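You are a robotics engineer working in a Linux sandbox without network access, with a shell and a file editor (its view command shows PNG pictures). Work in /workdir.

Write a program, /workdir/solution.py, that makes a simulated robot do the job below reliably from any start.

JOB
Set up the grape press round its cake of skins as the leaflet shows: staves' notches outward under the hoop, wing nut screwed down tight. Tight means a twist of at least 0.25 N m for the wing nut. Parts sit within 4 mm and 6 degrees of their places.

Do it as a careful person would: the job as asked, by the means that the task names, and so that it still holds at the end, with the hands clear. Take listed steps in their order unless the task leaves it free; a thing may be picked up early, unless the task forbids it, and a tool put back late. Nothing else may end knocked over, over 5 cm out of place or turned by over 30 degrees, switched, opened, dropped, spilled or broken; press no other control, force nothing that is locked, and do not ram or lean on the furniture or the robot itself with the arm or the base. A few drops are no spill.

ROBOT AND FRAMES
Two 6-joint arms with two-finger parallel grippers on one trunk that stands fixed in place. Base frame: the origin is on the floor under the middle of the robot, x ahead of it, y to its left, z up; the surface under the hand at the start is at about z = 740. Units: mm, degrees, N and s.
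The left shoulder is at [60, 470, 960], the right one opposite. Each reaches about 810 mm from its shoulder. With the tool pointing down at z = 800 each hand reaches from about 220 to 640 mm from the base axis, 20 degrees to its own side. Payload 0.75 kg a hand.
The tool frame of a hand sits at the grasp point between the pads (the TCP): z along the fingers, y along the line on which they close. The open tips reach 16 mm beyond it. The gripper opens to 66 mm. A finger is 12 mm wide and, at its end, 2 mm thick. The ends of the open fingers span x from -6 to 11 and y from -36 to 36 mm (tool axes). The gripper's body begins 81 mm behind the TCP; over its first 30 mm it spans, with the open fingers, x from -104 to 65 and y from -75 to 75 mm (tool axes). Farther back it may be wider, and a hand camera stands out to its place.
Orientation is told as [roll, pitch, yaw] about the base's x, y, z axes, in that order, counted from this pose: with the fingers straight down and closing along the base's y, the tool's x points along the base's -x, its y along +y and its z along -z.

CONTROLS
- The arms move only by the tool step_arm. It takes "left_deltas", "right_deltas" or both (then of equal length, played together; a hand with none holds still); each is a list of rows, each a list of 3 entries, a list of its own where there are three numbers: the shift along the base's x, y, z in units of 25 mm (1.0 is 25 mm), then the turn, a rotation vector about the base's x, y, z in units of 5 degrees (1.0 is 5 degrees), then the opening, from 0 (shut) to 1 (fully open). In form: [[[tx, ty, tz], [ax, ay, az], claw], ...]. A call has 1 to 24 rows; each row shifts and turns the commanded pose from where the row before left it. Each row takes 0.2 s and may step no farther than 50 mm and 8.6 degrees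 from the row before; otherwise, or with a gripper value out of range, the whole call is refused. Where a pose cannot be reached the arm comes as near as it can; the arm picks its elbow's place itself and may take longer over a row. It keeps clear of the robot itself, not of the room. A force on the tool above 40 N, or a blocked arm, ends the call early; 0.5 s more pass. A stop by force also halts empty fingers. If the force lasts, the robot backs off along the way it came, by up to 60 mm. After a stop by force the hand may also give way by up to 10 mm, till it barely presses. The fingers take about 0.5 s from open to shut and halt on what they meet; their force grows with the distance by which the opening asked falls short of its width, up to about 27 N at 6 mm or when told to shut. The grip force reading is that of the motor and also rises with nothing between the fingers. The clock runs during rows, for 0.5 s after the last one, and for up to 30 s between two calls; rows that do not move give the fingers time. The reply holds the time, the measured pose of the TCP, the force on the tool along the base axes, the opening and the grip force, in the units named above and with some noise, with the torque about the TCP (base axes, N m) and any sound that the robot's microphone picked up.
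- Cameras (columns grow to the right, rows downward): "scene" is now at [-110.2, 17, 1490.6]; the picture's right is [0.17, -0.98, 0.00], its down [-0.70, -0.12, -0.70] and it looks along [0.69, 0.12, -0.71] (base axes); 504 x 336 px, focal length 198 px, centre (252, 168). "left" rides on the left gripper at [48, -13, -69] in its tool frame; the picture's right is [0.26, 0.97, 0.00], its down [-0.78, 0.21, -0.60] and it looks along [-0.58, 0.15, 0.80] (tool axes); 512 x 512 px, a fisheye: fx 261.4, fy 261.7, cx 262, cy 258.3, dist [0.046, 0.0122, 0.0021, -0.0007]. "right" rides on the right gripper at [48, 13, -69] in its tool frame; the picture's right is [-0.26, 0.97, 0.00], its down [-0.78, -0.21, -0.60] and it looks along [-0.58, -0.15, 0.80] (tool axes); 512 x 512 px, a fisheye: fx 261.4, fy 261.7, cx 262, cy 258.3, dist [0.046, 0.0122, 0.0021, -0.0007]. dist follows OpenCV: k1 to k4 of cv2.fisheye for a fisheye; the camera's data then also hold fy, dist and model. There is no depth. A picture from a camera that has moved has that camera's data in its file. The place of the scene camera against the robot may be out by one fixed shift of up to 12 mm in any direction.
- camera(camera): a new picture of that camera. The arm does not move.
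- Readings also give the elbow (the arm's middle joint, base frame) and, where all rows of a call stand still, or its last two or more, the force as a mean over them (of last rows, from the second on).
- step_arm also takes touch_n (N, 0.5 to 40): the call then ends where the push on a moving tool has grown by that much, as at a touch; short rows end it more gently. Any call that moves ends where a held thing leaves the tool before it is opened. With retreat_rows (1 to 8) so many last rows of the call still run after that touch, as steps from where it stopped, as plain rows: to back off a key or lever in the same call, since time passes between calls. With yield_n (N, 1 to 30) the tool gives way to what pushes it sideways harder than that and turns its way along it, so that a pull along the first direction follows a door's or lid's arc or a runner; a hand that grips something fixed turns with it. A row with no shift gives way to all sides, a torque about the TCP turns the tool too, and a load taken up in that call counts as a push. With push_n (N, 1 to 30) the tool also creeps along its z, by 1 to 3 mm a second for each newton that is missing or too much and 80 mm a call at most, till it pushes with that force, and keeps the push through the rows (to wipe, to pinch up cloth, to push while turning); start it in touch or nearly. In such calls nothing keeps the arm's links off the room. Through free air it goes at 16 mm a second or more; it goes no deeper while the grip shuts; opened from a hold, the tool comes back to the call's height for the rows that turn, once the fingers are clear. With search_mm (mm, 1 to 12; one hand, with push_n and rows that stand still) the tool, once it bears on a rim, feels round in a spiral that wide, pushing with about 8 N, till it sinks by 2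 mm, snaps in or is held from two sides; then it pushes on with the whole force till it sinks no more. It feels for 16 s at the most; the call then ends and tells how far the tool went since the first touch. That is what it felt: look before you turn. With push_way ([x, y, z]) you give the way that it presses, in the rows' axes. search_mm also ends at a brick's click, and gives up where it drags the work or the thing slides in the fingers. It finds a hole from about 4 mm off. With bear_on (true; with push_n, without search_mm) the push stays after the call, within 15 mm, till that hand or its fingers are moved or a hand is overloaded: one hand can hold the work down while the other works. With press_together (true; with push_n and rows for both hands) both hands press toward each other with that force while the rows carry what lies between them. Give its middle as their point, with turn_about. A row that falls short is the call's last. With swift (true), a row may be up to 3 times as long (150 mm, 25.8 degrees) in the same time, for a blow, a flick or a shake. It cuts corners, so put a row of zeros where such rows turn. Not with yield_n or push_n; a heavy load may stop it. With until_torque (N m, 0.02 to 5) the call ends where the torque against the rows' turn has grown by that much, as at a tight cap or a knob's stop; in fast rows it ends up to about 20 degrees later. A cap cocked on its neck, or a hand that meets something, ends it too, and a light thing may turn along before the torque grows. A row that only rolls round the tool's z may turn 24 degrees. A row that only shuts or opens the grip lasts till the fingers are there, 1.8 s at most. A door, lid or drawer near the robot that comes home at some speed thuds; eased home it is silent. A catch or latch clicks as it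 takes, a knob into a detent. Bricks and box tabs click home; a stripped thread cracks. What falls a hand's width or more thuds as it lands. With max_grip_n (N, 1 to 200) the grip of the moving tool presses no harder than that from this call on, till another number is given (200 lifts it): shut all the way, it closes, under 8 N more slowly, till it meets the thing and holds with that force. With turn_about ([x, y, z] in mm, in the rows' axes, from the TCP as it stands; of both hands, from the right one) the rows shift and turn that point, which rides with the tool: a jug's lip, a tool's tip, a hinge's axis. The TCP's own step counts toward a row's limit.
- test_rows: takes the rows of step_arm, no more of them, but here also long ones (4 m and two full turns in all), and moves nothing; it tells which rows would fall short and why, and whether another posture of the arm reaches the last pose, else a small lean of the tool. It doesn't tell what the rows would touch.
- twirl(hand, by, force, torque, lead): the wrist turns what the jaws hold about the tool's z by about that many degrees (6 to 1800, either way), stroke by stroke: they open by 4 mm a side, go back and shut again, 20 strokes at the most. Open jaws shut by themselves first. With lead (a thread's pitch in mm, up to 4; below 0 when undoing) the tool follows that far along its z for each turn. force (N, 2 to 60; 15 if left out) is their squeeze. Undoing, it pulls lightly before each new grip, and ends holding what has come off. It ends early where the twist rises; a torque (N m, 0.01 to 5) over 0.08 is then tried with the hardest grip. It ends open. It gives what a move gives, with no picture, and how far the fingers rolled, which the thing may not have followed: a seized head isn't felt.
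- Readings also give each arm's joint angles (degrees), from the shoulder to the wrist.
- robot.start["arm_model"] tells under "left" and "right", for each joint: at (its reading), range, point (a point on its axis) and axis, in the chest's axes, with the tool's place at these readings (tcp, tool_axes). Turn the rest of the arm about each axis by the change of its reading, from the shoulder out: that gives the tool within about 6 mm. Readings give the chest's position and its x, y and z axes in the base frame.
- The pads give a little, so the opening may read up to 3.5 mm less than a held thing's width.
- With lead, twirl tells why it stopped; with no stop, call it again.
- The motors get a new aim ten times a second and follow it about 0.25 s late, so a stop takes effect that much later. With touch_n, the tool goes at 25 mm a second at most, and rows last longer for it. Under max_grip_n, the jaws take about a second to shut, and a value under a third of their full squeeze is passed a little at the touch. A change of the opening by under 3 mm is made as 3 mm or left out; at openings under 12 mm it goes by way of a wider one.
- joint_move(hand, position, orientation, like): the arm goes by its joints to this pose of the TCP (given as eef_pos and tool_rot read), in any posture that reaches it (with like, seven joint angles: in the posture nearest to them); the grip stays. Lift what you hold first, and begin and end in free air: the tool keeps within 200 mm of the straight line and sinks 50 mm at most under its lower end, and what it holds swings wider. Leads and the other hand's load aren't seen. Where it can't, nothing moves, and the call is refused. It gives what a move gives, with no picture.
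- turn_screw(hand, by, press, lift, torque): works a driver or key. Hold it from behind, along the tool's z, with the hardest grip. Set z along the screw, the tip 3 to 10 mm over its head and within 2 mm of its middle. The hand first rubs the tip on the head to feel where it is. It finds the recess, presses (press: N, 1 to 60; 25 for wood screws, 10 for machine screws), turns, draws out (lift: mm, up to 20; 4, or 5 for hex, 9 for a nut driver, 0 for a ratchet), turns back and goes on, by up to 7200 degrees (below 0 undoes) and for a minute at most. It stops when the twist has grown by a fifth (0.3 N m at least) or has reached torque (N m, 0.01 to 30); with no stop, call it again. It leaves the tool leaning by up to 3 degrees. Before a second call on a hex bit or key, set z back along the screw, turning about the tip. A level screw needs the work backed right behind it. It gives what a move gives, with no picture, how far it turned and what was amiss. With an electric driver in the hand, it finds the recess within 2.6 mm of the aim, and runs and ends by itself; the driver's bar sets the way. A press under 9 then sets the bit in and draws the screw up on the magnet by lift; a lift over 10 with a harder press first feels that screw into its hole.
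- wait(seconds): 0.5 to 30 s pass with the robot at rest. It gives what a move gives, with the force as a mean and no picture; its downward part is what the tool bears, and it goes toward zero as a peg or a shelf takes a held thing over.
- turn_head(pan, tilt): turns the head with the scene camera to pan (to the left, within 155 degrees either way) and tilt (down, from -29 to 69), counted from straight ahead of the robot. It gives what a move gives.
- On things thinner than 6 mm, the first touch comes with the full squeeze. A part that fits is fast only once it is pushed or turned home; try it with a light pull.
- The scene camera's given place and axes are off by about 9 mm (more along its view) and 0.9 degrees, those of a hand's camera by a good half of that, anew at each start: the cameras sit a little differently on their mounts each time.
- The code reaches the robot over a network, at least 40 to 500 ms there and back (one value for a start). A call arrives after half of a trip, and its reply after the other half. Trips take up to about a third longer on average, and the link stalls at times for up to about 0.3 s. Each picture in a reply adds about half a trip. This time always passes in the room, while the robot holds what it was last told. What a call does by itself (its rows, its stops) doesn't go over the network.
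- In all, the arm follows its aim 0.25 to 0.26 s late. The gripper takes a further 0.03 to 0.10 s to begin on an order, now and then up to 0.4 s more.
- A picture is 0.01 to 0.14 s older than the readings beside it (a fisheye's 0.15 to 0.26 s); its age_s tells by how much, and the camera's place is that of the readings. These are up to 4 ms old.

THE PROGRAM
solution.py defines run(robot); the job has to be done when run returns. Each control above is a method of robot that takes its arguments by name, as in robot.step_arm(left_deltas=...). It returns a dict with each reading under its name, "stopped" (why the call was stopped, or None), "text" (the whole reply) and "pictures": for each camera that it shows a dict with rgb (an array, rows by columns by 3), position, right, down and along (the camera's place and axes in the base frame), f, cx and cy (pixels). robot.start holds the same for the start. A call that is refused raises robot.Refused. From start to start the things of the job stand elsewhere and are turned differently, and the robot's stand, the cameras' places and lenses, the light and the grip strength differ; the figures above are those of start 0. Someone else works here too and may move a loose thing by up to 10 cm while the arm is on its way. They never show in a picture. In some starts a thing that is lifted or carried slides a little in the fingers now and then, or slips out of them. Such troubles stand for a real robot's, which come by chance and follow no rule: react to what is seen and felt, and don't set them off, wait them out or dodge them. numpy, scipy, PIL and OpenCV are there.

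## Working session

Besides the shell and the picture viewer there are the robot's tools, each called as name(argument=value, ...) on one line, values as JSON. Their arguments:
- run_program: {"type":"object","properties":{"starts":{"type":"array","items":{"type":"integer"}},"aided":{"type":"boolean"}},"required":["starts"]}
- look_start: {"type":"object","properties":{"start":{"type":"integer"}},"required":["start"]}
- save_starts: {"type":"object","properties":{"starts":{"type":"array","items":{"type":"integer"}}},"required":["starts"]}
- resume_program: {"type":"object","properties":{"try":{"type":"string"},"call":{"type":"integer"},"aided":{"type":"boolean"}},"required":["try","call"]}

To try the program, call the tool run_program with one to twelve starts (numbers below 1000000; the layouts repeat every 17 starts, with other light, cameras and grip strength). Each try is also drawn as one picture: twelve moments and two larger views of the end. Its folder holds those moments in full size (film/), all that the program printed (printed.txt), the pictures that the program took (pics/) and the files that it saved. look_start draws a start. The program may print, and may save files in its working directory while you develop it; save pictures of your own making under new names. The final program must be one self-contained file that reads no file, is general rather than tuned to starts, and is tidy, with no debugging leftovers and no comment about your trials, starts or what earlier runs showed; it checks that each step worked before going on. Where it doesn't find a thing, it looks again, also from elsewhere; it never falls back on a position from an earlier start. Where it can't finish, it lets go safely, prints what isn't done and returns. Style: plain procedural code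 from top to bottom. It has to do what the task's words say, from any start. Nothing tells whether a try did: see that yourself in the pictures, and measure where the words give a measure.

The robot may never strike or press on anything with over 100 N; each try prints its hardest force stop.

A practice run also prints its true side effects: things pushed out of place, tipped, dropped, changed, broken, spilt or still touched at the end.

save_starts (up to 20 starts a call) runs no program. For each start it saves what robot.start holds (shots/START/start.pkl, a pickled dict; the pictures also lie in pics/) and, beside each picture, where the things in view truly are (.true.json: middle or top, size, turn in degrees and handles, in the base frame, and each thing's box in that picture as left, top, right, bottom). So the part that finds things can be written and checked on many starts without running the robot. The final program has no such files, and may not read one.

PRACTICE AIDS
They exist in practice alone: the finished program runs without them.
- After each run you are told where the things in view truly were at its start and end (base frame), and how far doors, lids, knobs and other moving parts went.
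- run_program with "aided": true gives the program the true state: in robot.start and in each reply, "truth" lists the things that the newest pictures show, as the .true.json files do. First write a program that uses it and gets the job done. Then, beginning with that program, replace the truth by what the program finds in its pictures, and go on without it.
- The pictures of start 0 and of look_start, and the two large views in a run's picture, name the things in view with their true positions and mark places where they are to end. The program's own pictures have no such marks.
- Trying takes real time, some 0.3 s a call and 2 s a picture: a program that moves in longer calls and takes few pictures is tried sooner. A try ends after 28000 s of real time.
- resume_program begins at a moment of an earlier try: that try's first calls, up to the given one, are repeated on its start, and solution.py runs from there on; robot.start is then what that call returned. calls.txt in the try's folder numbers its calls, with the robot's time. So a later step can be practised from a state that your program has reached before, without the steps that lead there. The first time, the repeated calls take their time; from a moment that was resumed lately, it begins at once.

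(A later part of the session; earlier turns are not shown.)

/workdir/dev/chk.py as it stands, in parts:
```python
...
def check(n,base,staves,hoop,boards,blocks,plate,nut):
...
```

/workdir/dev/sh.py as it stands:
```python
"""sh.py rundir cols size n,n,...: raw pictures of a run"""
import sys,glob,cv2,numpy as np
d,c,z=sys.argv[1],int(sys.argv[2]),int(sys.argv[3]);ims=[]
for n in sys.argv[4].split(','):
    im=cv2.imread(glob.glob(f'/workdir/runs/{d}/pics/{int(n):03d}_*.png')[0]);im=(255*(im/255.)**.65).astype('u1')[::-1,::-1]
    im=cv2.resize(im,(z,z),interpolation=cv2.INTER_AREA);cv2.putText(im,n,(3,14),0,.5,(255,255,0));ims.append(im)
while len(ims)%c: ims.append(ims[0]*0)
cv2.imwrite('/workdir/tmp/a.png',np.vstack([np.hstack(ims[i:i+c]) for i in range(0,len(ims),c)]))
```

run_program(starts=[137,139,141,144,145,146,147,148,155,157,159,160])

```text
start 137: the program ran to its end; ended at 1784 s after 864 calls; force stops 0; side effects: none; picture: runs/059_start137/film.png
truly, at the start (base frame, mm): press base middle [451.0, -44.0, 840.0], turned -88.0 degrees; oak stave middle [339.0, 393.0, 791.0], turned 7.0 degrees; oak stave middle [614.0, -8.0, 791.0], turned 152.0 degrees; oak stave middle [309.0, 28.0, 791.0], turned -65.0 degrees; oak stave middle [620.0, 179.0, 791.0], turned 109.0 degrees; oak stave middle [565.0, 423.0, 791.0], turned 65.0 degrees; oak stave middle [629.0, 345.0, 791.0], turned 169.0 degrees; oak stave middle [311.0, 216.0, 791.0], turned 174.0 degrees; oak stave middle [595.0, 137.0, 791.0], turned 111.0 degrees; iron hoop middle [360.0, -289.0, 749.0], turned -88.0 degrees; half board middle [633.0, -274.0, 760.0], turned -70.0 degrees; dark block middle [540.0, -399.0, 752.0], turned -35.0 degrees; half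 board middle [665.0, -403.0, 760.0], turned 58.0 degrees; dark block middle [420.0, -475.0, 752.0], turned 173.0 degrees; pressure plate middle [459.0, -569.0, 750.0], turned 38.0 degrees; wing nut middle [624.0, 254.0, 757.0], turned -125.0 degrees
truly, at the end (base frame, mm): press base middle [451.0, -43.0, 840.0], turned -88.0 degrees; oak stave middle [406.0, -2.0, 817.0], turned 137.0 degrees; oak stave middle [449.0, 17.0, 817.0], turned 92.0 degrees; oak stave middle [409.0, -88.0, 817.0], turned -133.0 degrees; oak stave middle [453.0, -104.0, 817.0], turned -88.0 degrees; oak stave middle [390.0, -45.0, 817.0], turned -178.0 degrees; iron hoop middle [451.0, -45.0, 855.0], turned 92.0 degrees; half board middle [451.0, -72.0, 860.0], turned -87.0 degrees; dark block middle [471.0, -42.0, 888.0], turned 92.0 degrees; half board middle [449.0, -17.0, 860.0], turned 92.0 degrees; dark block middle [430.0, -45.0, 888.0], turned -88.0 degrees; pressure plate middle [451.0, -43.0, 910.0], turned 35.0 degrees; wing nut middle [451.0, -43.0, 937.0], turned 130.0 degrees; stave holder middle [432.0, 238.0, 749.0], turned -90.0 degrees
The press is set up.

start 139: the program ran to its end; ended at 1632 s after 786 calls; force stops 0; side effects: none; picture: runs/059_start139/film.png
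truly, at the start (base frame, mm): press base middle [474.0, -27.0, 840.0], turned -89.0 degrees; oak stave middle [488.0, 141.0, 791.0], turned 60.0 degrees; oak stave middle [324.0, -63.0, 791.0], turned -15.0 degrees; oak stave middle [484.0, 201.0, 791.0], turned -40.0 degrees; oak stave middle [304.0, 12.0, 791.0], turned 0.0 degrees; oak stave middle [490.0, 331.0, 791.0], turned -16.0 degrees; oak stave middle [527.0, 259.0, 791.0], turned 78.0 degrees; oak stave middle [316.0, 383.0, 791.0], turned 26.0 degrees; oak stave middle [391.0, 395.0, 791.0], turned 50.0 degrees; iron hoop middle [309.0, -257.0, 749.0], turned -94.0 degrees; half board middle [531.0, -184.0, 760.0], turned -102.0 degrees; dark block middle [534.0, -461.0, 752.0], turned -2.0 degrees; half board middle [482.0, -293.0, 760.0], turned 112.0 degrees; dark block middle [341.0, -489.0, 752.0], turned -40.0 degrees; pressure plate middle [434.0, -392.0, 750.0], turned -3.0 degrees; wing nut middle [593.0, 170.0, 757.0], turned -77.0 degrees
truly, at the end (base frame, mm): press base middle [474.0, -27.0, 840.0], turned -89.0 degrees; oak stave middle [473.0, 34.0, 817.0], turned 90.0 degrees; oak stave middle [475.0, -88.0, 817.0], turned -90.0 degrees; oak stave middle [516.0, 16.0, 817.0], turned 46.0 degrees; oak stave middle [413.0, -28.0, 817.0], turned -179.0 degrees; oak stave middle [431.0, -71.0, 817.0], turned -134.0 degrees; oak stave middle [431.0, 16.0, 817.0], turned 135.0 degrees; iron hoop middle [474.0, -28.0, 855.0], turned 90.0 degrees; half board middle [473.0, -54.0, 860.0], turned -89.0 degrees; dark block middle [454.0, -26.0, 888.0], turned 90.0 degrees; half board middle [473.0, 2.0, 860.0], turned 91.0 degrees; dark block middle [495.0, -26.0, 888.0], turned -90.0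 degrees; pressure plate middle [475.0, -27.0, 910.0], turned 125.0 degrees; wing nut middle [474.0, -27.0, 937.0], turned -74.0 degrees; stave holder middle [383.0, 238.0, 749.0], turned -90.0 degrees
The press is set up.

start 141: the program ran to its end; ended at 1784 s after 834 calls; force stops 0; side effects: none; picture: runs/059_start141/film.png
truly, at the start (base frame, mm): press base middle [522.0, 55.0, 840.0], turned 180.0 degrees; oak stave middle [310.0, 68.0, 791.0], turned -6.0 degrees; oak stave middle [376.0, 120.0, 791.0], turned 149.0 degrees; oak stave middle [464.0, 202.0, 791.0], turned 3.0 degrees; oak stave middle [639.0, 426.0, 791.0], turned -11.0 degrees; oak stave middle [438.0, 486.0, 791.0], turned -106.0 degrees; oak stave middle [540.0, 269.0, 791.0], turned -149.0 degrees; oak stave middle [571.0, 347.0, 791.0], turned -33.0 degrees; oak stave middle [639.0, 361.0, 791.0], turned -120.0 degrees; iron hoop middle [388.0, -176.0, 749.0], turned -112.0 degrees; half board middle [571.0, -115.0, 760.0], turned -92.0 degrees; dark block middle [577.0, -426.0, 752.0], turned 72.0 degrees; half board middle [585.0, -233.0, 760.0], turned -101.0 degrees; dark block middle [415.0, -403.0, 752.0], turned 95.0 degrees; pressure plate middle [328.0, -352.0, 750.0], turned 8.0 degrees; wing nut middle [607.0, 250.0, 757.0], turned 160.0 degrees
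truly, at the end (base frame, mm): press base middle [522.0, 55.0, 840.0], turned 180.0 degrees; oak stave middle [566.0, 98.0, 817.0], turned 44.0 degrees; oak stave middle [461.0, 55.0, 817.0], turned 180.0 degrees; oak stave middle [480.0, 99.0, 817.0], turned 135.0 degrees; oak stave middle [522.0, -6.0, 817.0], turned -90.0 degrees; oak stave middle [523.0, 116.0, 817.0], turned 89.0 degrees; oak stave middle [479.0, 12.0, 817.0], turned -136.0 degrees; iron hoop middle [523.0, 55.0, 855.0], turned -90.0 degrees; half board middle [523.0, 25.0, 860.0], turned -90.0 degrees; dark block middle [502.0, 54.0, 888.0], turned 89.0 degrees; half board middle [523.0, 81.0, 860.0], turned 89.0 degrees; dark block middle [546.0, 54.0, 888.0], turned -90.0 degrees; pressure plate middle [522.0, 55.0, 910.0], turned -74.0 degrees; wing nut middle [522.0, 55.0, 937.0], turned 125.0 degrees; stave holder middle [433.0, 338.0, 749.0], turned -90.0 degrees
The press is set up.

start 144: the program ran to its end; ended at 2080 s after 983 calls; force stops 0; side effects: none; picture: runs/059_start144/film.png
truly, at the start (base frame, mm): press base middle [415.0, -8.0, 840.0], turned -2.0 degrees; oak stave middle [493.0, 144.0, 791.0], turned 164.0 degrees; oak stave middle [610.0, 355.0, 791.0], turned 127.0 degrees; oak stave middle [474.0, 359.0, 791.0], turned 117.0 degrees; oak stave middle [591.0, 256.0, 791.0], turned -44.0 degrees; oak stave middle [594.0, -4.0, 791.0], turned -8.0 degrees; oak stave middle [383.0, 149.0, 791.0], turned 178.0 degrees; oak stave middle [596.0, 85.0, 791.0], turned -123.0 degrees; oak stave middle [445.0, 157.0, 791.0], turned -71.0 degrees; iron hoop middle [332.0, -238.0, 749.0], turned 90.0 degrees; half board middle [567.0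, -100.0, 760.0], turned 175.0 degrees; dark block middle [612.0, -352.0, 752.0], turned 116.0 degrees; half board middle [512.0, -300.0, 760.0], turned -11.0 degrees; dark block middle [486.0, -445.0, 752.0], turned -9.0 degrees; pressure plate middle [311.0, -405.0, 750.0], turned -7.0 degrees; wing nut middle [559.0, 187.0, 757.0], turned 102.0 degrees
truly, at the end (base frame, mm): press base middle [415.0, -8.0, 840.0], turned -2.0 degrees; oak stave middle [414.0, -69.0, 817.0], turned -92.0 degrees; oak stave middle [371.0, -50.0, 817.0], turned -136.0 degrees; oak stave middle [417.0, 53.0, 817.0], turned 89.0 degrees; oak stave middle [354.0, -6.0, 817.0], turned 179.0 degrees; oak stave middle [373.0, 36.0, 817.0], turned 134.0 degrees; iron hoop middle [415.0, -9.0, 855.0], turned 90.0 degrees; half board middle [415.0, 20.0, 860.0], turned 88.0 degrees; dark block middle [437.0, -10.0, 888.0], turned -91.0 degrees; half board middle [414.0, -36.0, 860.0], turned -92.0 degrees; dark block middle [395.0, -9.0, 888.0], turned 87.0 degrees; pressure plate middle [414.0, -8.0, 910.0], turned 132.0 degrees; wing nut middle [415.0, -8.0, 937.0], turned 103.0 degrees; stave holder middle [383.0, 288.0, 749.0], turned -90.0 degrees
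The press is set up.

start 145: the program ran to its end; ended at 2420 s after 989 calls; force stops 0; side effects: none; picture: runs/059_start145/film.png
truly, at the start (base frame, mm): press base middle [535.0, 10.0, 840.0], turned -90.0 degrees; oak stave middle [381.0, -36.0, 791.0], turned 15.0 degrees; oak stave middle [474.0, 492.0, 791.0], turned 49.0 degrees; oak stave middle [445.0, 314.0, 796.0], turned -90.0 degrees; oak stave middle [621.0, 434.0, 791.0], turned 83.0 degrees; oak stave middle [675.0, 30.0, 791.0], turned 97.0 degrees; oak stave middle [391.0, 79.0, 791.0], turned 176.0 degrees; oak stave middle [358.0, 150.0, 791.0], turned -166.0 degrees; oak stave middle [511.0, 438.0, 791.0], turned 0.0 degrees; iron hoop middle [419.0, -254.0, 749.0], turned -83.0 degrees; half board middle [595.0, -170.0, 760.0], turned 86.0 degrees; dark block middle [685.0, -262.0, 752.0], turned 134.0 degrees; half board middle [568.0, -305.0, 760.0], turned 90.0 degrees; dark block middle [654.0, -421.0, 752.0], turned 37.0 degrees; pressure plate middle [401.0, -412.0, 750.0], turned 20.0 degrees; wing nut middle [623.0, 272.0, 757.0], turned -58.0 degrees
truly, at the end (base frame, mm): press base middle [505.0, -20.0, 840.0], turned -87.0 degrees; oak stave middle [507.0, -81.0, 817.0], turned -87.0 degrees; oak stave middle [444.0, -22.0, 817.0], turned -178.0 degrees; oak stave middle [502.0, 41.0, 817.0], turned 92.0 degrees; oak stave middle [460.0, 22.0, 817.0], turned 137.0 degrees; oak stave middle [464.0, -65.0, 817.0], turned -132.0 degrees; iron hoop middle [505.0, -20.0, 855.0], turned -88.0 degrees; half board middle [504.0, -45.0, 860.0], turned -88.0 degrees; dark block middle [482.0, -21.0, 888.0], turned -87.0 degrees; half board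 middle [502.0, 8.0, 860.0], turned 92.0 degrees; dark block middle [525.0, -19.0, 888.0], turned 92.0 degrees; pressure plate middle [504.0, -20.0, 910.0], turned 138.0 degrees; wing nut middle [505.0, -20.0, 937.0], turned -67.0 degrees; stave holder middle [483.0, 288.0, 749.0], turned -90.0 degrees
The press is set up.

start 146: the program ran to its end; ended at 2339 s after 1091 calls; force stops 0; side effects: none; picture: runs/059_start146/film.png
truly, at the start (base frame, mm): press base middle [483.0, 46.0, 840.0], turned -170.0 degrees; oak stave middle [242.0, 374.0, 746.0], turned 4.0 degrees; oak stave middle [315.0, 32.0, 791.0], turned -85.0 degrees; oak stave middle [439.0, 460.0, 791.0], turned 95.0 degrees; oak stave middle [323.0, 434.0, 791.0], turned -77.0 degrees; oak stave middle [512.0, 400.0, 791.0], turned -155.0 degrees; oak stave middle [655.0, 226.0, 791.0], turned -158.0 degrees; oak stave middle [525.0, 194.0, 791.0], turned -69.0 degrees; oak stave middle [490.0, 245.0, 791.0], turned 154.0 degrees; iron hoop middle [312.0, -224.0, 749.0], turned -94.0 degrees; half board middle [513.0, -165.0, 760.0], turned 1.0 degrees; dark block middle [535.0, -481.0, 752.0], turned -7.0 degrees; half board middle [506.0, -320.0, 760.0], turned 86.0 degrees; dark block middle [302.0, -371.0, 752.0], turned -21.0 degrees; pressure plate middle [311.0, -478.0, 750.0], turned 179.0 degrees; wing nut middle [543.0, 267.0, 757.0], turned 74.0 degrees
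truly, at the end (base frame, mm): press base middle [483.0, 46.0, 840.0], turned -170.0 degrees; oak stave middle [423.0, 36.0, 817.0], turned -170.0 degrees; oak stave middle [532.0, 10.0, 817.0], turned -35.0 degrees; oak stave middle [433.0, 81.0, 817.0], turned 145.0 degrees; oak stave middle [448.0, -4.0, 817.0], turned -125.0 degrees; oak stave middle [543.0, 56.0, 817.0], turned 10.0 degrees; oak stave middle [493.0, -14.0, 817.0], turned -80.0 degrees; oak stave middle [473.0, 106.0, 817.0], turned 99.0 degrees; oak stave middle [518.0, 96.0, 817.0], turned 54.0 degrees; iron hoop middle [483.0, 47.0, 855.0], turned 100.0 degrees; half board middle [487.0, 19.0, 860.0], turned -80.0 degrees; dark block middle [505.0, 51.0, 888.0], turned 100.0 degrees; half board middle [479.0, 73.0, 860.0], turned 99.0 degrees; dark block middle [463.0, 41.0, 888.0], turned -80.0 degrees; pressure plate middle [483.0, 46.0, 910.0], turned 134.0 degrees; wing nut middle [483.0, 46.0, 937.0], turned 116.0 degrees
The press is set up.

start 147: the program ran to its end; ended at 1743 s after 833 calls; force stops 0; side effects: none; picture: runs/059_start147/film.png
truly, at the start (base frame, mm): press base middle [435.0, -90.0, 840.0], turned -90.0 degrees; oak stave middle [414.0, 342.0, 791.0], turned 42.0 degrees; oak stave middle [247.0, 6.0, 791.0], turned -85.0 degrees; oak stave middle [269.0, -87.0, 791.0], turned 107.0 degrees; oak stave middle [254.0, 327.0, 791.0], turned -132.0 degrees; oak stave middle [583.0, 178.0, 791.0], turned -128.0 degrees; oak stave middle [514.0, 373.0, 791.0], turned 112.0 degrees; oak stave middle [292.0, -12.0, 791.0], turned 169.0 degrees; oak stave middle [579.0, -59.0, 791.0], turned 1.0 degrees; iron hoop middle [328.0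, -322.0, 749.0], turned -85.0 degrees; half board middle [547.0, -271.0, 760.0], turned 79.0 degrees; dark block middle [462.0, -503.0, 752.0], turned -44.0 degrees; half board middle [533.0, -374.0, 760.0], turned -78.0 degrees; dark block middle [634.0, -515.0, 752.0], turned -128.0 degrees; pressure plate middle [342.0, -540.0, 750.0], turned -52.0 degrees; wing nut middle [500.0, 84.0, 757.0], turned 81.0 degrees
truly, at the end (base frame, mm): press base middle [435.0, -90.0, 840.0], turned -90.0 degrees; oak stave middle [478.0, -47.0, 817.0], turned 45.0 degrees; oak stave middle [478.0, -133.0, 817.0], turned -45.0 degrees; oak stave middle [374.0, -90.0, 817.0], turned -180.0 degrees; oak stave middle [392.0, -133.0, 817.0], turned -135.0 degrees; oak stave middle [392.0, -47.0, 817.0], turned 135.0 degrees; oak stave middle [435.0, -29.0, 817.0], turned 91.0 degrees; oak stave middle [435.0, -151.0, 817.0], turned -89.0 degrees; iron hoop middle [435.0, -90.0, 855.0], turned 91.0 degrees; half board middle [435.0, -62.0, 860.0], turned 89.0 degrees; dark block middle [415.0, -90.0, 888.0], turned 89.0 degrees; half board middle [435.0, -116.0, 860.0], turned -89.0 degrees; dark block middle [457.0, -90.0, 888.0], turned -90.0 degrees; pressure plate middle [436.0, -90.0, 910.0], turned -100.0 degrees; wing nut middle [435.0, -90.0, 937.0], turned 104.0 degrees; stave holder middle [383.0, 188.0, 749.0], turned -90.0 degrees
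The press is set up.

start 148: the program ran to its end; ended at 2644 s after 1229 calls; force stops 0; side effects: none; picture: runs/059_start148/film.png
truly, at the start (base frame, mm): press base middle [461.0, -22.0, 840.0], turned -98.0 degrees; oak stave middle [311.0, 18.0, 791.0], turned -76.0 degrees; oak stave middle [645.0, 313.0, 791.0], turned -72.0 degrees; oak stave middle [577.0, 336.0, 791.0], turned 58.0 degrees; oak stave middle [397.0, 381.0, 791.0], turned 104.0 degrees; oak stave middle [623.0, 63.0, 791.0], turned -160.0 degrees; oak stave middle [303.0, 270.0, 791.0], turned -11.0 degrees; oak stave middle [587.0, 119.0, 791.0], turned 100.0 degrees; oak stave middle [456.0, 371.0, 791.0], turned 135.0 degrees; iron hoop middle [362.0, -254.0, 749.0], turned -100.0 degrees; half board middle [548.0, -197.0, 760.0], turned -75.0 degrees; dark block middle [724.0, -363.0, 752.0], turned -113.0 degrees; half board middle [527.0, -336.0, 760.0], turned 29.0 degrees; dark block middle [635.0, -537.0, 752.0], turned 86.0 degrees; pressure plate middle [381.0, -441.0, 750.0], turned 18.0 degrees; wing nut middle [571.0, 237.0, 757.0], turned 73.0 degrees
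truly, at the end (base frame, mm): press base middle [463.0, -20.0, 840.0], turned -97.0 degrees; oak stave middle [523.0, -28.0, 817.0], turned -7.0 degrees; oak stave middle [415.0, -58.0, 817.0], turned -142.0 degrees; oak stave middle [402.0, -13.0, 817.0], turned 173.0 degrees; oak stave middle [455.0, -81.0, 817.0], turned -97.0 degrees; oak stave middle [511.0, 17.0, 817.0], turned 38.0 degrees; oak stave middle [425.0, 28.0, 817.0], turned 128.0 degrees; iron hoop middle [463.0, -20.0, 855.0], turned 83.0 degrees; half board middle [455.0, -49.0, 860.0], turned -111.0 degrees; dark block middle [441.0, -18.0, 891.0], turned 82.0 degrees; half board middle [477.0, 5.0, 860.0], turned 63.0 degrees; dark block middle [484.0, -21.0, 890.0], turned 83.0 degrees; pressure plate middle [463.0, -20.0, 914.0], turned 151.0 degrees; wing nut middle [571.0, 237.0, 757.0], turned 73.0 degrees; stave holder middle [432.0, 238.0, 749.0], turned -90.0 degrees
Not done: the plate, starting the nut, tightening the nut, keeping the blocks even

start 155: the program ran to its end; ended at 1841 s after 860 calls; force stops 0; side effects: none; picture: runs/059_start155/film.png
truly, at the start (base frame, mm): press base middle [367.0, -8.0, 840.0], turned -94.0 degrees; oak stave middle [545.0, 164.0, 791.0], turned -133.0 degrees; oak stave middle [364.0, 379.0, 791.0], turned 102.0 degrees; oak stave middle [529.0, 265.0, 791.0], turned -96.0 degrees; oak stave middle [452.0, 421.0, 791.0], turned 55.0 degrees; oak stave middle [223.0, -50.0, 791.0], turned 30.0 degrees; oak stave middle [425.0, 127.0, 791.0], turned 91.0 degrees; oak stave middle [456.0, 266.0, 791.0], turned -121.0 degrees; oak stave middle [445.0, 198.0, 791.0], turned 122.0 degrees; iron hoop middle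 [272.0, -273.0, 749.0], turned -86.0 degrees; half board middle [431.0, -173.0, 760.0], turned -83.0 degrees; dark block middle [536.0, -280.0, 752.0], turned -68.0 degrees; half board middle [451.0, -391.0, 760.0], turned 1.0 degrees; dark block middle [305.0, -527.0, 752.0], turned -48.0 degrees; pressure plate middle [559.0, -530.0, 750.0], turned 104.0 degrees; wing nut middle [538.0, -134.0, 757.0], turned -96.0 degrees
truly, at the end (base frame, mm): press base middle [368.0, -8.0, 840.0], turned -94.0 degrees; oak stave middle [363.0, -69.0, 817.0], turned -94.0 degrees; oak stave middle [306.0, -4.0, 817.0], turned 176.0 degrees; oak stave middle [328.0, 38.0, 817.0], turned 131.0 degrees; oak stave middle [372.0, 52.0, 817.0], turned 86.0 degrees; oak stave middle [428.0, -13.0, 817.0], turned -4.0 degrees; oak stave middle [321.0, -48.0, 817.0], turned -139.0 degrees; oak stave middle [407.0, -54.0, 817.0], turned -49.0 degrees; iron hoop middle [367.0, -9.0, 855.0], turned 86.0 degrees; half board middle [366.0, -37.0, 860.0], turned -94.0 degrees; dark block middle [389.0, -10.0, 888.0], turned 86.0 degrees; half board middle [368.0, 18.0, 860.0], turned 86.0 degrees; dark block middle [347.0, -8.0, 888.0], turned -95.0 degrees; pressure plate middle [368.0, -8.0, 910.0], turned 117.0 degrees; wing nut middle [368.0, -8.0, 937.0], turned -119.0 degrees; stave holder middle [305.0, 261.0, 749.0], turned -92.0 degrees
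The press is set up.

start 157: the program ran to its end; ended at 2378 s after 946 calls; force stops 0; side effects: none; picture: runs/059_start157/film.png
truly, at the start (base frame, mm): press base middle [500.0, -39.0, 840.0], turned 79.0 degrees; oak stave middle [323.0, 92.0, 791.0], turned -154.0 degrees; oak stave middle [400.0, 113.0, 791.0], turned 60.0 degrees; oak stave middle [519.0, 334.0, 791.0], turned -25.0 degrees; oak stave middle [411.0, 438.0, 791.0], turned -169.0 degrees; oak stave middle [452.0, 367.0, 791.0], turned 86.0 degrees; oak stave middle [511.0, 216.0, 791.0], turned 175.0 degrees; oak stave middle [319.0, 388.0, 791.0], turned 159.0 degrees; oak stave middle [648.0, 126.0, 791.0], turned 63.0 degrees; iron hoop middle [385.0, -287.0, 749.0], turned -87.0 degrees; half board middle [606.0, -224.0, 760.0], turned -86.0 degrees; dark block middle [505.0, -333.0, 752.0], turned 87.0 degrees; half board middle [614.0, -323.0, 760.0], turned -67.0 degrees; dark block middle [599.0, -432.0, 752.0], turned -138.0 degrees; pressure plate middle [423.0, -488.0, 750.0], turned -9.0 degrees; wing nut middle [619.0, 194.0, 757.0], turned -107.0 degrees
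truly, at the end (base frame, mm): press base middle [500.0, -39.0, 840.0], turned 79.0 degrees; oak stave middle [534.0, -89.0, 817.0], turned -55.0 degrees; oak stave middle [465.0, 11.0, 817.0], turned 124.0 degrees; oak stave middle [449.0, -74.0, 817.0], turned -146.0 degrees; oak stave middle [489.0, -99.0, 817.0], turned -100.0 degrees; oak stave middle [511.0, 21.0, 817.0], turned 80.0 degrees; oak stave middle [440.0, -28.0, 817.0], turned 170.0 degrees; iron hoop middle [499.0, -40.0, 855.0], turned -100.0 degrees; half board middle [495.0, -65.0, 860.0], turned -100.0 degrees; dark block middle [523.0, -42.0, 888.0], turned 79.0 degrees; half board middle [506.0, -13.0, 860.0], turned 79.0 degrees; dark block middle [480.0, -35.0, 888.0], turned -101.0 degrees; pressure plate middle [500.0, -40.0, 910.0], turned -18.0 degrees; wing nut middle [500.0, -39.0, 937.0], turned -145.0 degrees; stave holder middle [432.0, 238.0, 749.0], turned -90.0 degrees
The press is set up.

start 159: the program ran to its end; ended at 2106 s after 1008 calls; force stops 0; side effects: none; picture: runs/059_start159/film.png
truly, at the start (base frame, mm): press base middle [474.0, -84.0, 840.0], turned -92.0 degrees; oak stave middle [543.0, 133.0, 791.0], turned -8.0 degrees; oak stave middle [585.0, 94.0, 791.0], turned 31.0 degrees; oak stave middle [648.0, 112.0, 791.0], turned 65.0 degrees; oak stave middle [535.0, 264.0, 791.0], turned -160.0 degrees; oak stave middle [364.0, 361.0, 791.0], turned -175.0 degrees; oak stave middle [335.0, -104.0, 791.0], turned 146.0 degrees; oak stave middle [644.0, -39.0, 791.0], turned 52.0 degrees; oak stave middle [582.0, 339.0, 791.0], turned -10.0 degrees; iron hoop middle [381.0, -343.0, 749.0], turned -87.0 degrees;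 half board middle [594.0, -245.0, 760.0], turned -74.0 degrees; dark block middle [635.0, -394.0, 752.0], turned -62.0 degrees; half board middle [527.0, -359.0, 760.0], turned 70.0 degrees; dark block middle [721.0, -521.0, 752.0], turned 103.0 degrees; pressure plate middle [398.0, -578.0, 750.0], turned 135.0 degrees; wing nut middle [624.0, -111.0, 757.0], turned -115.0 degrees
truly, at the end (base frame, mm): press base middle [474.0, -84.0, 840.0], turned -92.0 degrees; oak stave middle [433.0, -39.0, 817.0], turned 133.0 degrees; oak stave middle [429.0, -125.0, 817.0], turned -137.0 degrees; oak stave middle [413.0, -81.0, 817.0], turned 178.0 degrees; oak stave middle [472.0, -145.0, 817.0], turned -92.0 degrees; oak stave middle [519.0, -42.0, 817.0], turned 43.0 degrees; oak stave middle [477.0, -23.0, 817.0], turned 88.0 degrees; iron hoop middle [473.0, -83.0, 855.0], turned 88.0 degrees; half board middle [471.0, -112.0, 860.0], turned -92.0 degrees; dark block middle [494.0, -85.0, 888.0], turned 88.0 degrees; half board middle [474.0, -56.0, 860.0], turned 88.0 degrees; dark block middle [453.0, -84.0, 888.0], turned -92.0 degrees; pressure plate middle [475.0, -84.0, 910.0], turned 113.0 degrees; wing nut middle [474.0, -84.0, 937.0], turned -155.0 degrees
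The press is set up.

start 160: the program ran to its end; ended at 2012 s after 810 calls; force stops 0; side effects: none; picture: runs/059_start160/film.png
truly, at the start (base frame, mm): press base middle [499.0, -86.0, 840.0], turned 3.0 degrees; oak stave middle [395.0, 110.0, 796.0], turned -90.0 degrees; oak stave middle [314.0, 225.0, 791.0], turned 179.0 degrees; oak stave middle [574.0, 195.0, 791.0], turned -170.0 degrees; oak stave middle [490.0, 355.0, 791.0], turned 41.0 degrees; oak stave middle [537.0, 178.0, 791.0], turned 23.0 degrees; oak stave middle [563.0, 249.0, 791.0], turned 112.0 degrees; oak stave middle [556.0, 110.0, 791.0], turned -155.0 degrees; oak stave middle [509.0, 53.0, 791.0], turned 103.0 degrees; iron hoop middle [389.0, -303.0, 749.0], turned -93.0 degrees; half board middle [590.0, -271.0, 760.0], turned -102.0 degrees; dark block middle [553.0, -356.0, 752.0], turned -178.0 degrees; half board middle [650.0, -380.0, 760.0], turned 176.0 degrees; dark block middle [559.0, -539.0, 752.0], turned -40.0 degrees; pressure plate middle [345.0, -531.0, 750.0], turned 20.0 degrees; wing nut middle [618.0, 223.0, 757.0], turned -95.0 degrees
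truly, at the end (base frame, mm): press base middle [499.0, -86.0, 840.0], turned 3.0 degrees; oak stave middle [502.0, -147.0, 817.0], turned -87.0 degrees; oak stave middle [458.0, -132.0, 817.0], turned -132.0 degrees; oak stave middle [438.0, -89.0, 817.0], turned -177.0 degrees; oak stave middle [496.0, -24.0, 817.0], turned 93.0 degrees; oak stave middle [453.0, -45.0, 817.0], turned 138.0 degrees; oak stave middle [540.0, -41.0, 817.0], turned 48.0 degrees; iron hoop middle [498.0, -85.0, 855.0], turned 93.0 degrees; half board middle [500.0, -111.0, 860.0], turned -87.0 degrees; dark block middle [479.0, -87.0, 888.0], turned -87.0 degrees; half board middle [497.0, -56.0, 860.0], turned 93.0 degrees; dark block middle [519.0, -86.0, 888.0], turned 93.0 degrees; pressure plate middle [499.0, -86.0, 910.0], turned -9.0 degrees; wing nut middle [499.0, -86.0, 937.0], turned -88.0 degrees
The press is set up.
```

```bash
cd /workdir; cmp solution.py tmp/final_c.py && echo "solution = final_c"; cat > dev/t10.py <<'EOF'
from chk import check
check(137,(451,-43,-88),[(406,-2,817,137),(449,17,817,92),(409,-88,817,-133),(453,-104,817,-88),(390,-45,817,-178)],(451,-45,855,92),[(451,-72,860,-87),(449,-17,860,92)],[(471,-42,888,92),(430,-45,888,-88)],(451,-43,910),(451,-43,937))
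check(139,(474,-27,-89),[(473,34,817,90),(475,-88,817,-90),(516,16,817,46),(413,-28,817,-179),(431,-71,817,-134),(431,16,817,135)],(474,-28,855,90),[(473,-54,860,-89),(473,2,860,91)],[(454,-26,888,90),(495,-26,888,-90)],(475,-27,910),(474,-27,937))
check(141,(522,55,180),[(566,98,817,44),(461,55,817,180),(480,99,817,135),(522,-6,817,-90),(523,116,817,89),(479,12,817,-136)],(523,55,855,-90),[(523,25,860,-90),(523,81,860,89)],[(502,54,888,89),(546,54,888,-90)],(522,55,910),(522,55,937))
check(144,(415,-8,-2),[(414,-69,817,-92),(371,-50,817,-136),(417,53,817,89),(354,-6,817,179),(373,36,817,134)],(415,-9,855,90),[(415,20,860,88),(414,-36,860,-92)],[(437,-10,888,-91),(395,-9,888,87)],(414,-8,910),(415,-8,937))
check(145,(505,-20,-87),[(507,-81,817,-87),(444,-22,817,-178),(502,41,817,92),(460,22,817,137),(464,-65,817,-132)],(505,-20,855,-88),[(504,-45,860,-88),(502,8,860,92)],[(482,-21,888,-87),(525,-19,888,92)],(504,-20,910),(505,-20,937))
check(146,(483,46,-170),[(423,36,817,-170),(532,10,817,-35),(433,81,817,145),(448,-4,817,-125),(543,56,817,10),(493,-14,817,-80),(473,106,817,99),(518,96,817,54)],(483,47,855,100),[(487,19,860,-80),(479,73,860,99)],[(505,51,888,100),(463,41,888,-80)],(483,46,910),(483,46,937))
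check(147,(435,-90,-90),[(478,-47,817,45),(478,-133,817,-45),(374,-90,817,-180),(392,-133,817,-135),(392,-47,817,135),(435,-29,817,91),(435,-151,817,-89)],(435,-90,855,91),[(435,-62,860,89),(435,-116,860,-89)],[(415,-90,888,89),(457,-90,888,-90)],(436,-90,910),(435,-90,937))
check(155,(368,-8,-94),[(363,-69,817,-94),(306,-4,817,176),(328,38,817,131),(372,52,817,86),(428,-13,817,-4),(321,-48,817,-139),(407,-54,817,-49)],(367,-9,855,86),[(366,-37,860,-94),(368,18,860,86)],[(389,-10,888,86),(347,-8,888,-95)],(368,-8,910),(368,-8,937))
check(157,(500,-39,79),[(534,-89,817,-55),(465,11,817,124),(449,-74,817,-146),(489,-99,817,-100),(511,21,817,80),(440,-28,817,170)],(499,-40,855,-100),[(495,-65,860,-100),(506,-13,860,79)],[(523,-42,888,79),(480,-35,888,-101)],(500,-40,910),(500,-39,937))
check(159,(474,-84,-92),[(433,-39,817,133),(429,-125,817,-137),(413,-81,817,178),(472,-145,817,-92),(519,-42,817,43),(477,-23,817,88)],(473,-83,855,88),[(471,-112,860,-92),(474,-56,860,88)],[(494,-85,888,88),(453,-84,888,-92)],(475,-84,910),(474,-84,937))
check(160,(499,-86,3),[(502,-147,817,-87),(458,-132,817,-132),(438,-89,817,-177),(496,-24,817,93),(453,-45,817,138),(540,-41,817,48)],(498,-85,855,93),[(500,-111,860,-87),(497,-56,860,93)],[(479,-87,888,-87),(519,-86,888,93)],(499,-86,910),(499,-86,937))
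EOF
cd dev; python3 t10.py; cd ..; ls runs/059_start148; ls runs/059_start148/pics | grep -c png; grep camera runs/059_start148/calls.txt | wc -l; ls runs/059_start148/film
```

```text
solution = final_c
137 5 staves listed stave 1.0mm/0 hoop 2.0mm/0 board 2.2mm/1 block 1.5mm/0 plate 0.0mm/0 nut 0.0mm/0 OK
139 6 staves listed stave 1.1mm/1 hoop 1.0mm/1 board 2.1mm/0 block 2.0mm/1 plate 1.0mm/0 nut 0.0mm/0 OK
141 6 staves listed stave 1.4mm/1 hoop 1.0mm/0 board 3.2mm/1 block 2.7mm/1 plate 0.0mm/0 nut 0.0mm/0 OK
144 5 staves listed stave 1.1mm/1 hoop 1.0mm/2 board 1.4mm/0 block 2.3mm/1 plate 1.0mm/0 nut 0.0mm/0 OK
145 5 staves listed stave 1.2mm/1 hoop 0.0mm/1 board 3.1mm/1 block 1.5mm/1 plate 1.0mm/0 nut 0.0mm/0 OK
146 8 staves listed stave 1.4mm/1 hoop 1.0mm/0 board 0.8mm/1 block 1.7mm/0 plate 0.0mm/0 nut 0.0mm/0 OK
147 7 staves listed stave 0.2mm/1 hoop 0.0mm/1 board 1.0mm/1 block 1.5mm/1 plate 1.0mm/0 nut 0.0mm/0 OK
155 7 staves listed stave 1.2mm/0 hoop 1.4mm/0 board 2.1mm/0 block 1.6mm/1 plate 0.0mm/0 nut 0.0mm/0 OK
157 6 staves listed stave 1.1mm/1 hoop 1.4mm/1 board 1.0mm/1 block 2.2mm/0 plate 1.0mm/0 nut 0.0mm/0 OK
159 6 staves listed stave 0.9mm/0 hoop 1.4mm/0 board 2.3mm/0 block 1.5mm/0 plate 1.0mm/0 nut 0.0mm/0 OK
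160 6 staves listed stave 1.1mm/0 hoop 1.4mm/0 board 3.1mm/0 block 1.9mm/0 plate 0.0mm/0 nut 0.0mm/0 OK
calls.txt
film
film.png
pics
printed.txt
solution.py
359
356
00_0s.png
01_78s.png
02_151s.png
03_256s.png
04_405s.png
05_650s.png
06_906s.png
07_1182s.png
08_1459s.png
09_1807s.png
10_2228s.png
11_2644s.png
```

View /workdir/runs/059_start148/film.png

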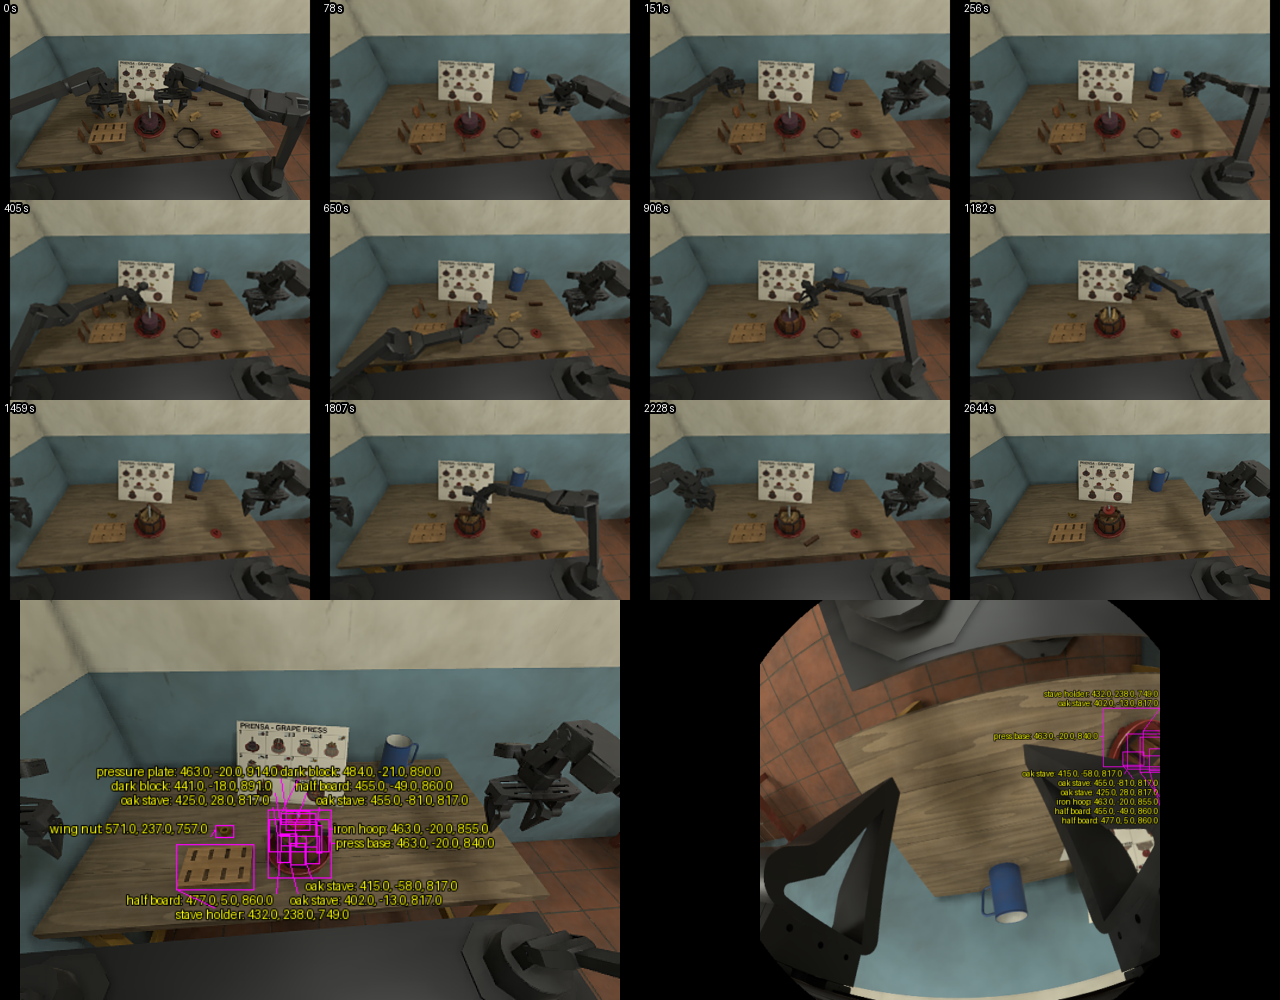

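```bash
cd /workdir; cat > dev/pt.py <<'EOF'
"""pt.py rundir t0 t1: picture numbers with times"""
import sys,glob,os
d=sys.argv[1];C=[l.split() for l in open(f'/workdir/runs/{d}/calls.txt')];cam=[(int(c[0]),float(c[1])) for c in C if c[-1]=='camera']
P=sorted((int(os.path.basename(f).split('_')[0]),os.path.basename(f).split('_')[1][0]) for f in glob.glob(f'/workdir/runs/{d}/pics/*.png'))[-len(cam):]
print(' '.join(f"{p}{s}@{t:.0f}(c{c})" for (p,s),(c,t) in zip(P,cam) if float(sys.argv[2])<=t<=float(sys.argv[3])))
EOF
python3 dev/pt.py 059_start148 1130 1900
```

```text
543r@1133(c493) 545r@1137(c495) 547r@1140(c497) 550r@1146(c500) 555r@1158(c505) 559r@1163(c509) 563r@1167(c513) 569r@1176(c519) 573r@1185(c522) 579r@1193(c528) 585r@1200(c534) 591r@1208(c540) 597r@1215(c546) 599r@1218(c548) 602r@1222(c551) 604r@1224(c553) 606r@1228(c555) 609r@1233(c558) 612r@1239(c561) 616r@1245(c564) 619r@1251(c567) 622r@1259(c570) 625r@1267(c573) 628r@1275(c576) 635l@1323(c582) 637l@1325(c584) 652r@1362(c599) 656r@1376(c603) 658r@1379(c605) 664r@1390(c610) 670l@1412(c616) 673l@1421(c619) 677l@1432(c623) 681r@1446(c627) 684r@1454(c630) 689l@1466(c634) 694r@1481(c639) 697r@1488(c642) 700r@1494(c645) 703r@1502(c648) 708l@1518(c653) 713r@1535(c658) 718r@1546(c662) 721r@1553(c665) 725r@1566(c669) 727r@1568(c671) 729r@1570(c673) 737r@1580(c681) 740r@1595(c684) 742r@1598(c686) 746r@1603(c690) 752r@1621(c696) 754r@1623(c698) 757r@1625(c700) 762r@1632(c705) 765r@1643(c708) 767r@1646(c710) 769r@1650(c712) 772r@1656(c715) 776r@1666(c719) 778r@1668(c721) 780r@1670(c723) 788r@1681(c731) 791r@1690(c734) 794r@1694(c737) 796r@1698(c739) 799r@1702(c742) 801r@1706(c744) 803r@1709(c746) 806r@1713(c748) 809r@1717(c751) 811r@1721(c753) 814r@1726(c756) 816r@1728(c758) 818r@1732(c760) 820r@1735(c762) 822r@1739(c764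) 824r@1742(c766) 826r@1746(c768) 831r@1753(c773) 833r@1757(c775) 836r@1770(c778) 839r@1774(c781) 844r@1782(c786) 848r@1789(c790) 850r@1791(c792) 852r@1793(c794) 857r@1800(c799) 860r@1807(c801) 863r@1811(c804) 865r@1815(c806) 868r@1819(c809) 870r@1823(c811) 872r@1826(c813) 874r@1830(c815) 876r@1833(c817) 878r@1837(c819) 881r@1842(c822) 886r@1848(c827) 890r@1853(c831) 892r@1857(c833) 897r@1864(c838) 899r@1868(c840) 906r@1876(c847) 908r@1880(c849) 915r@1889(c856) 917r@1891(c858) 923r@1898(c864)
```

```bash
cd /workdir/dev; python3 sh.py 059_start148 5 310 550,579,599,602,604,606,609,612,616,619,622,635,637,652,656,658,670,677,681,697
```

```text
(no output)
```

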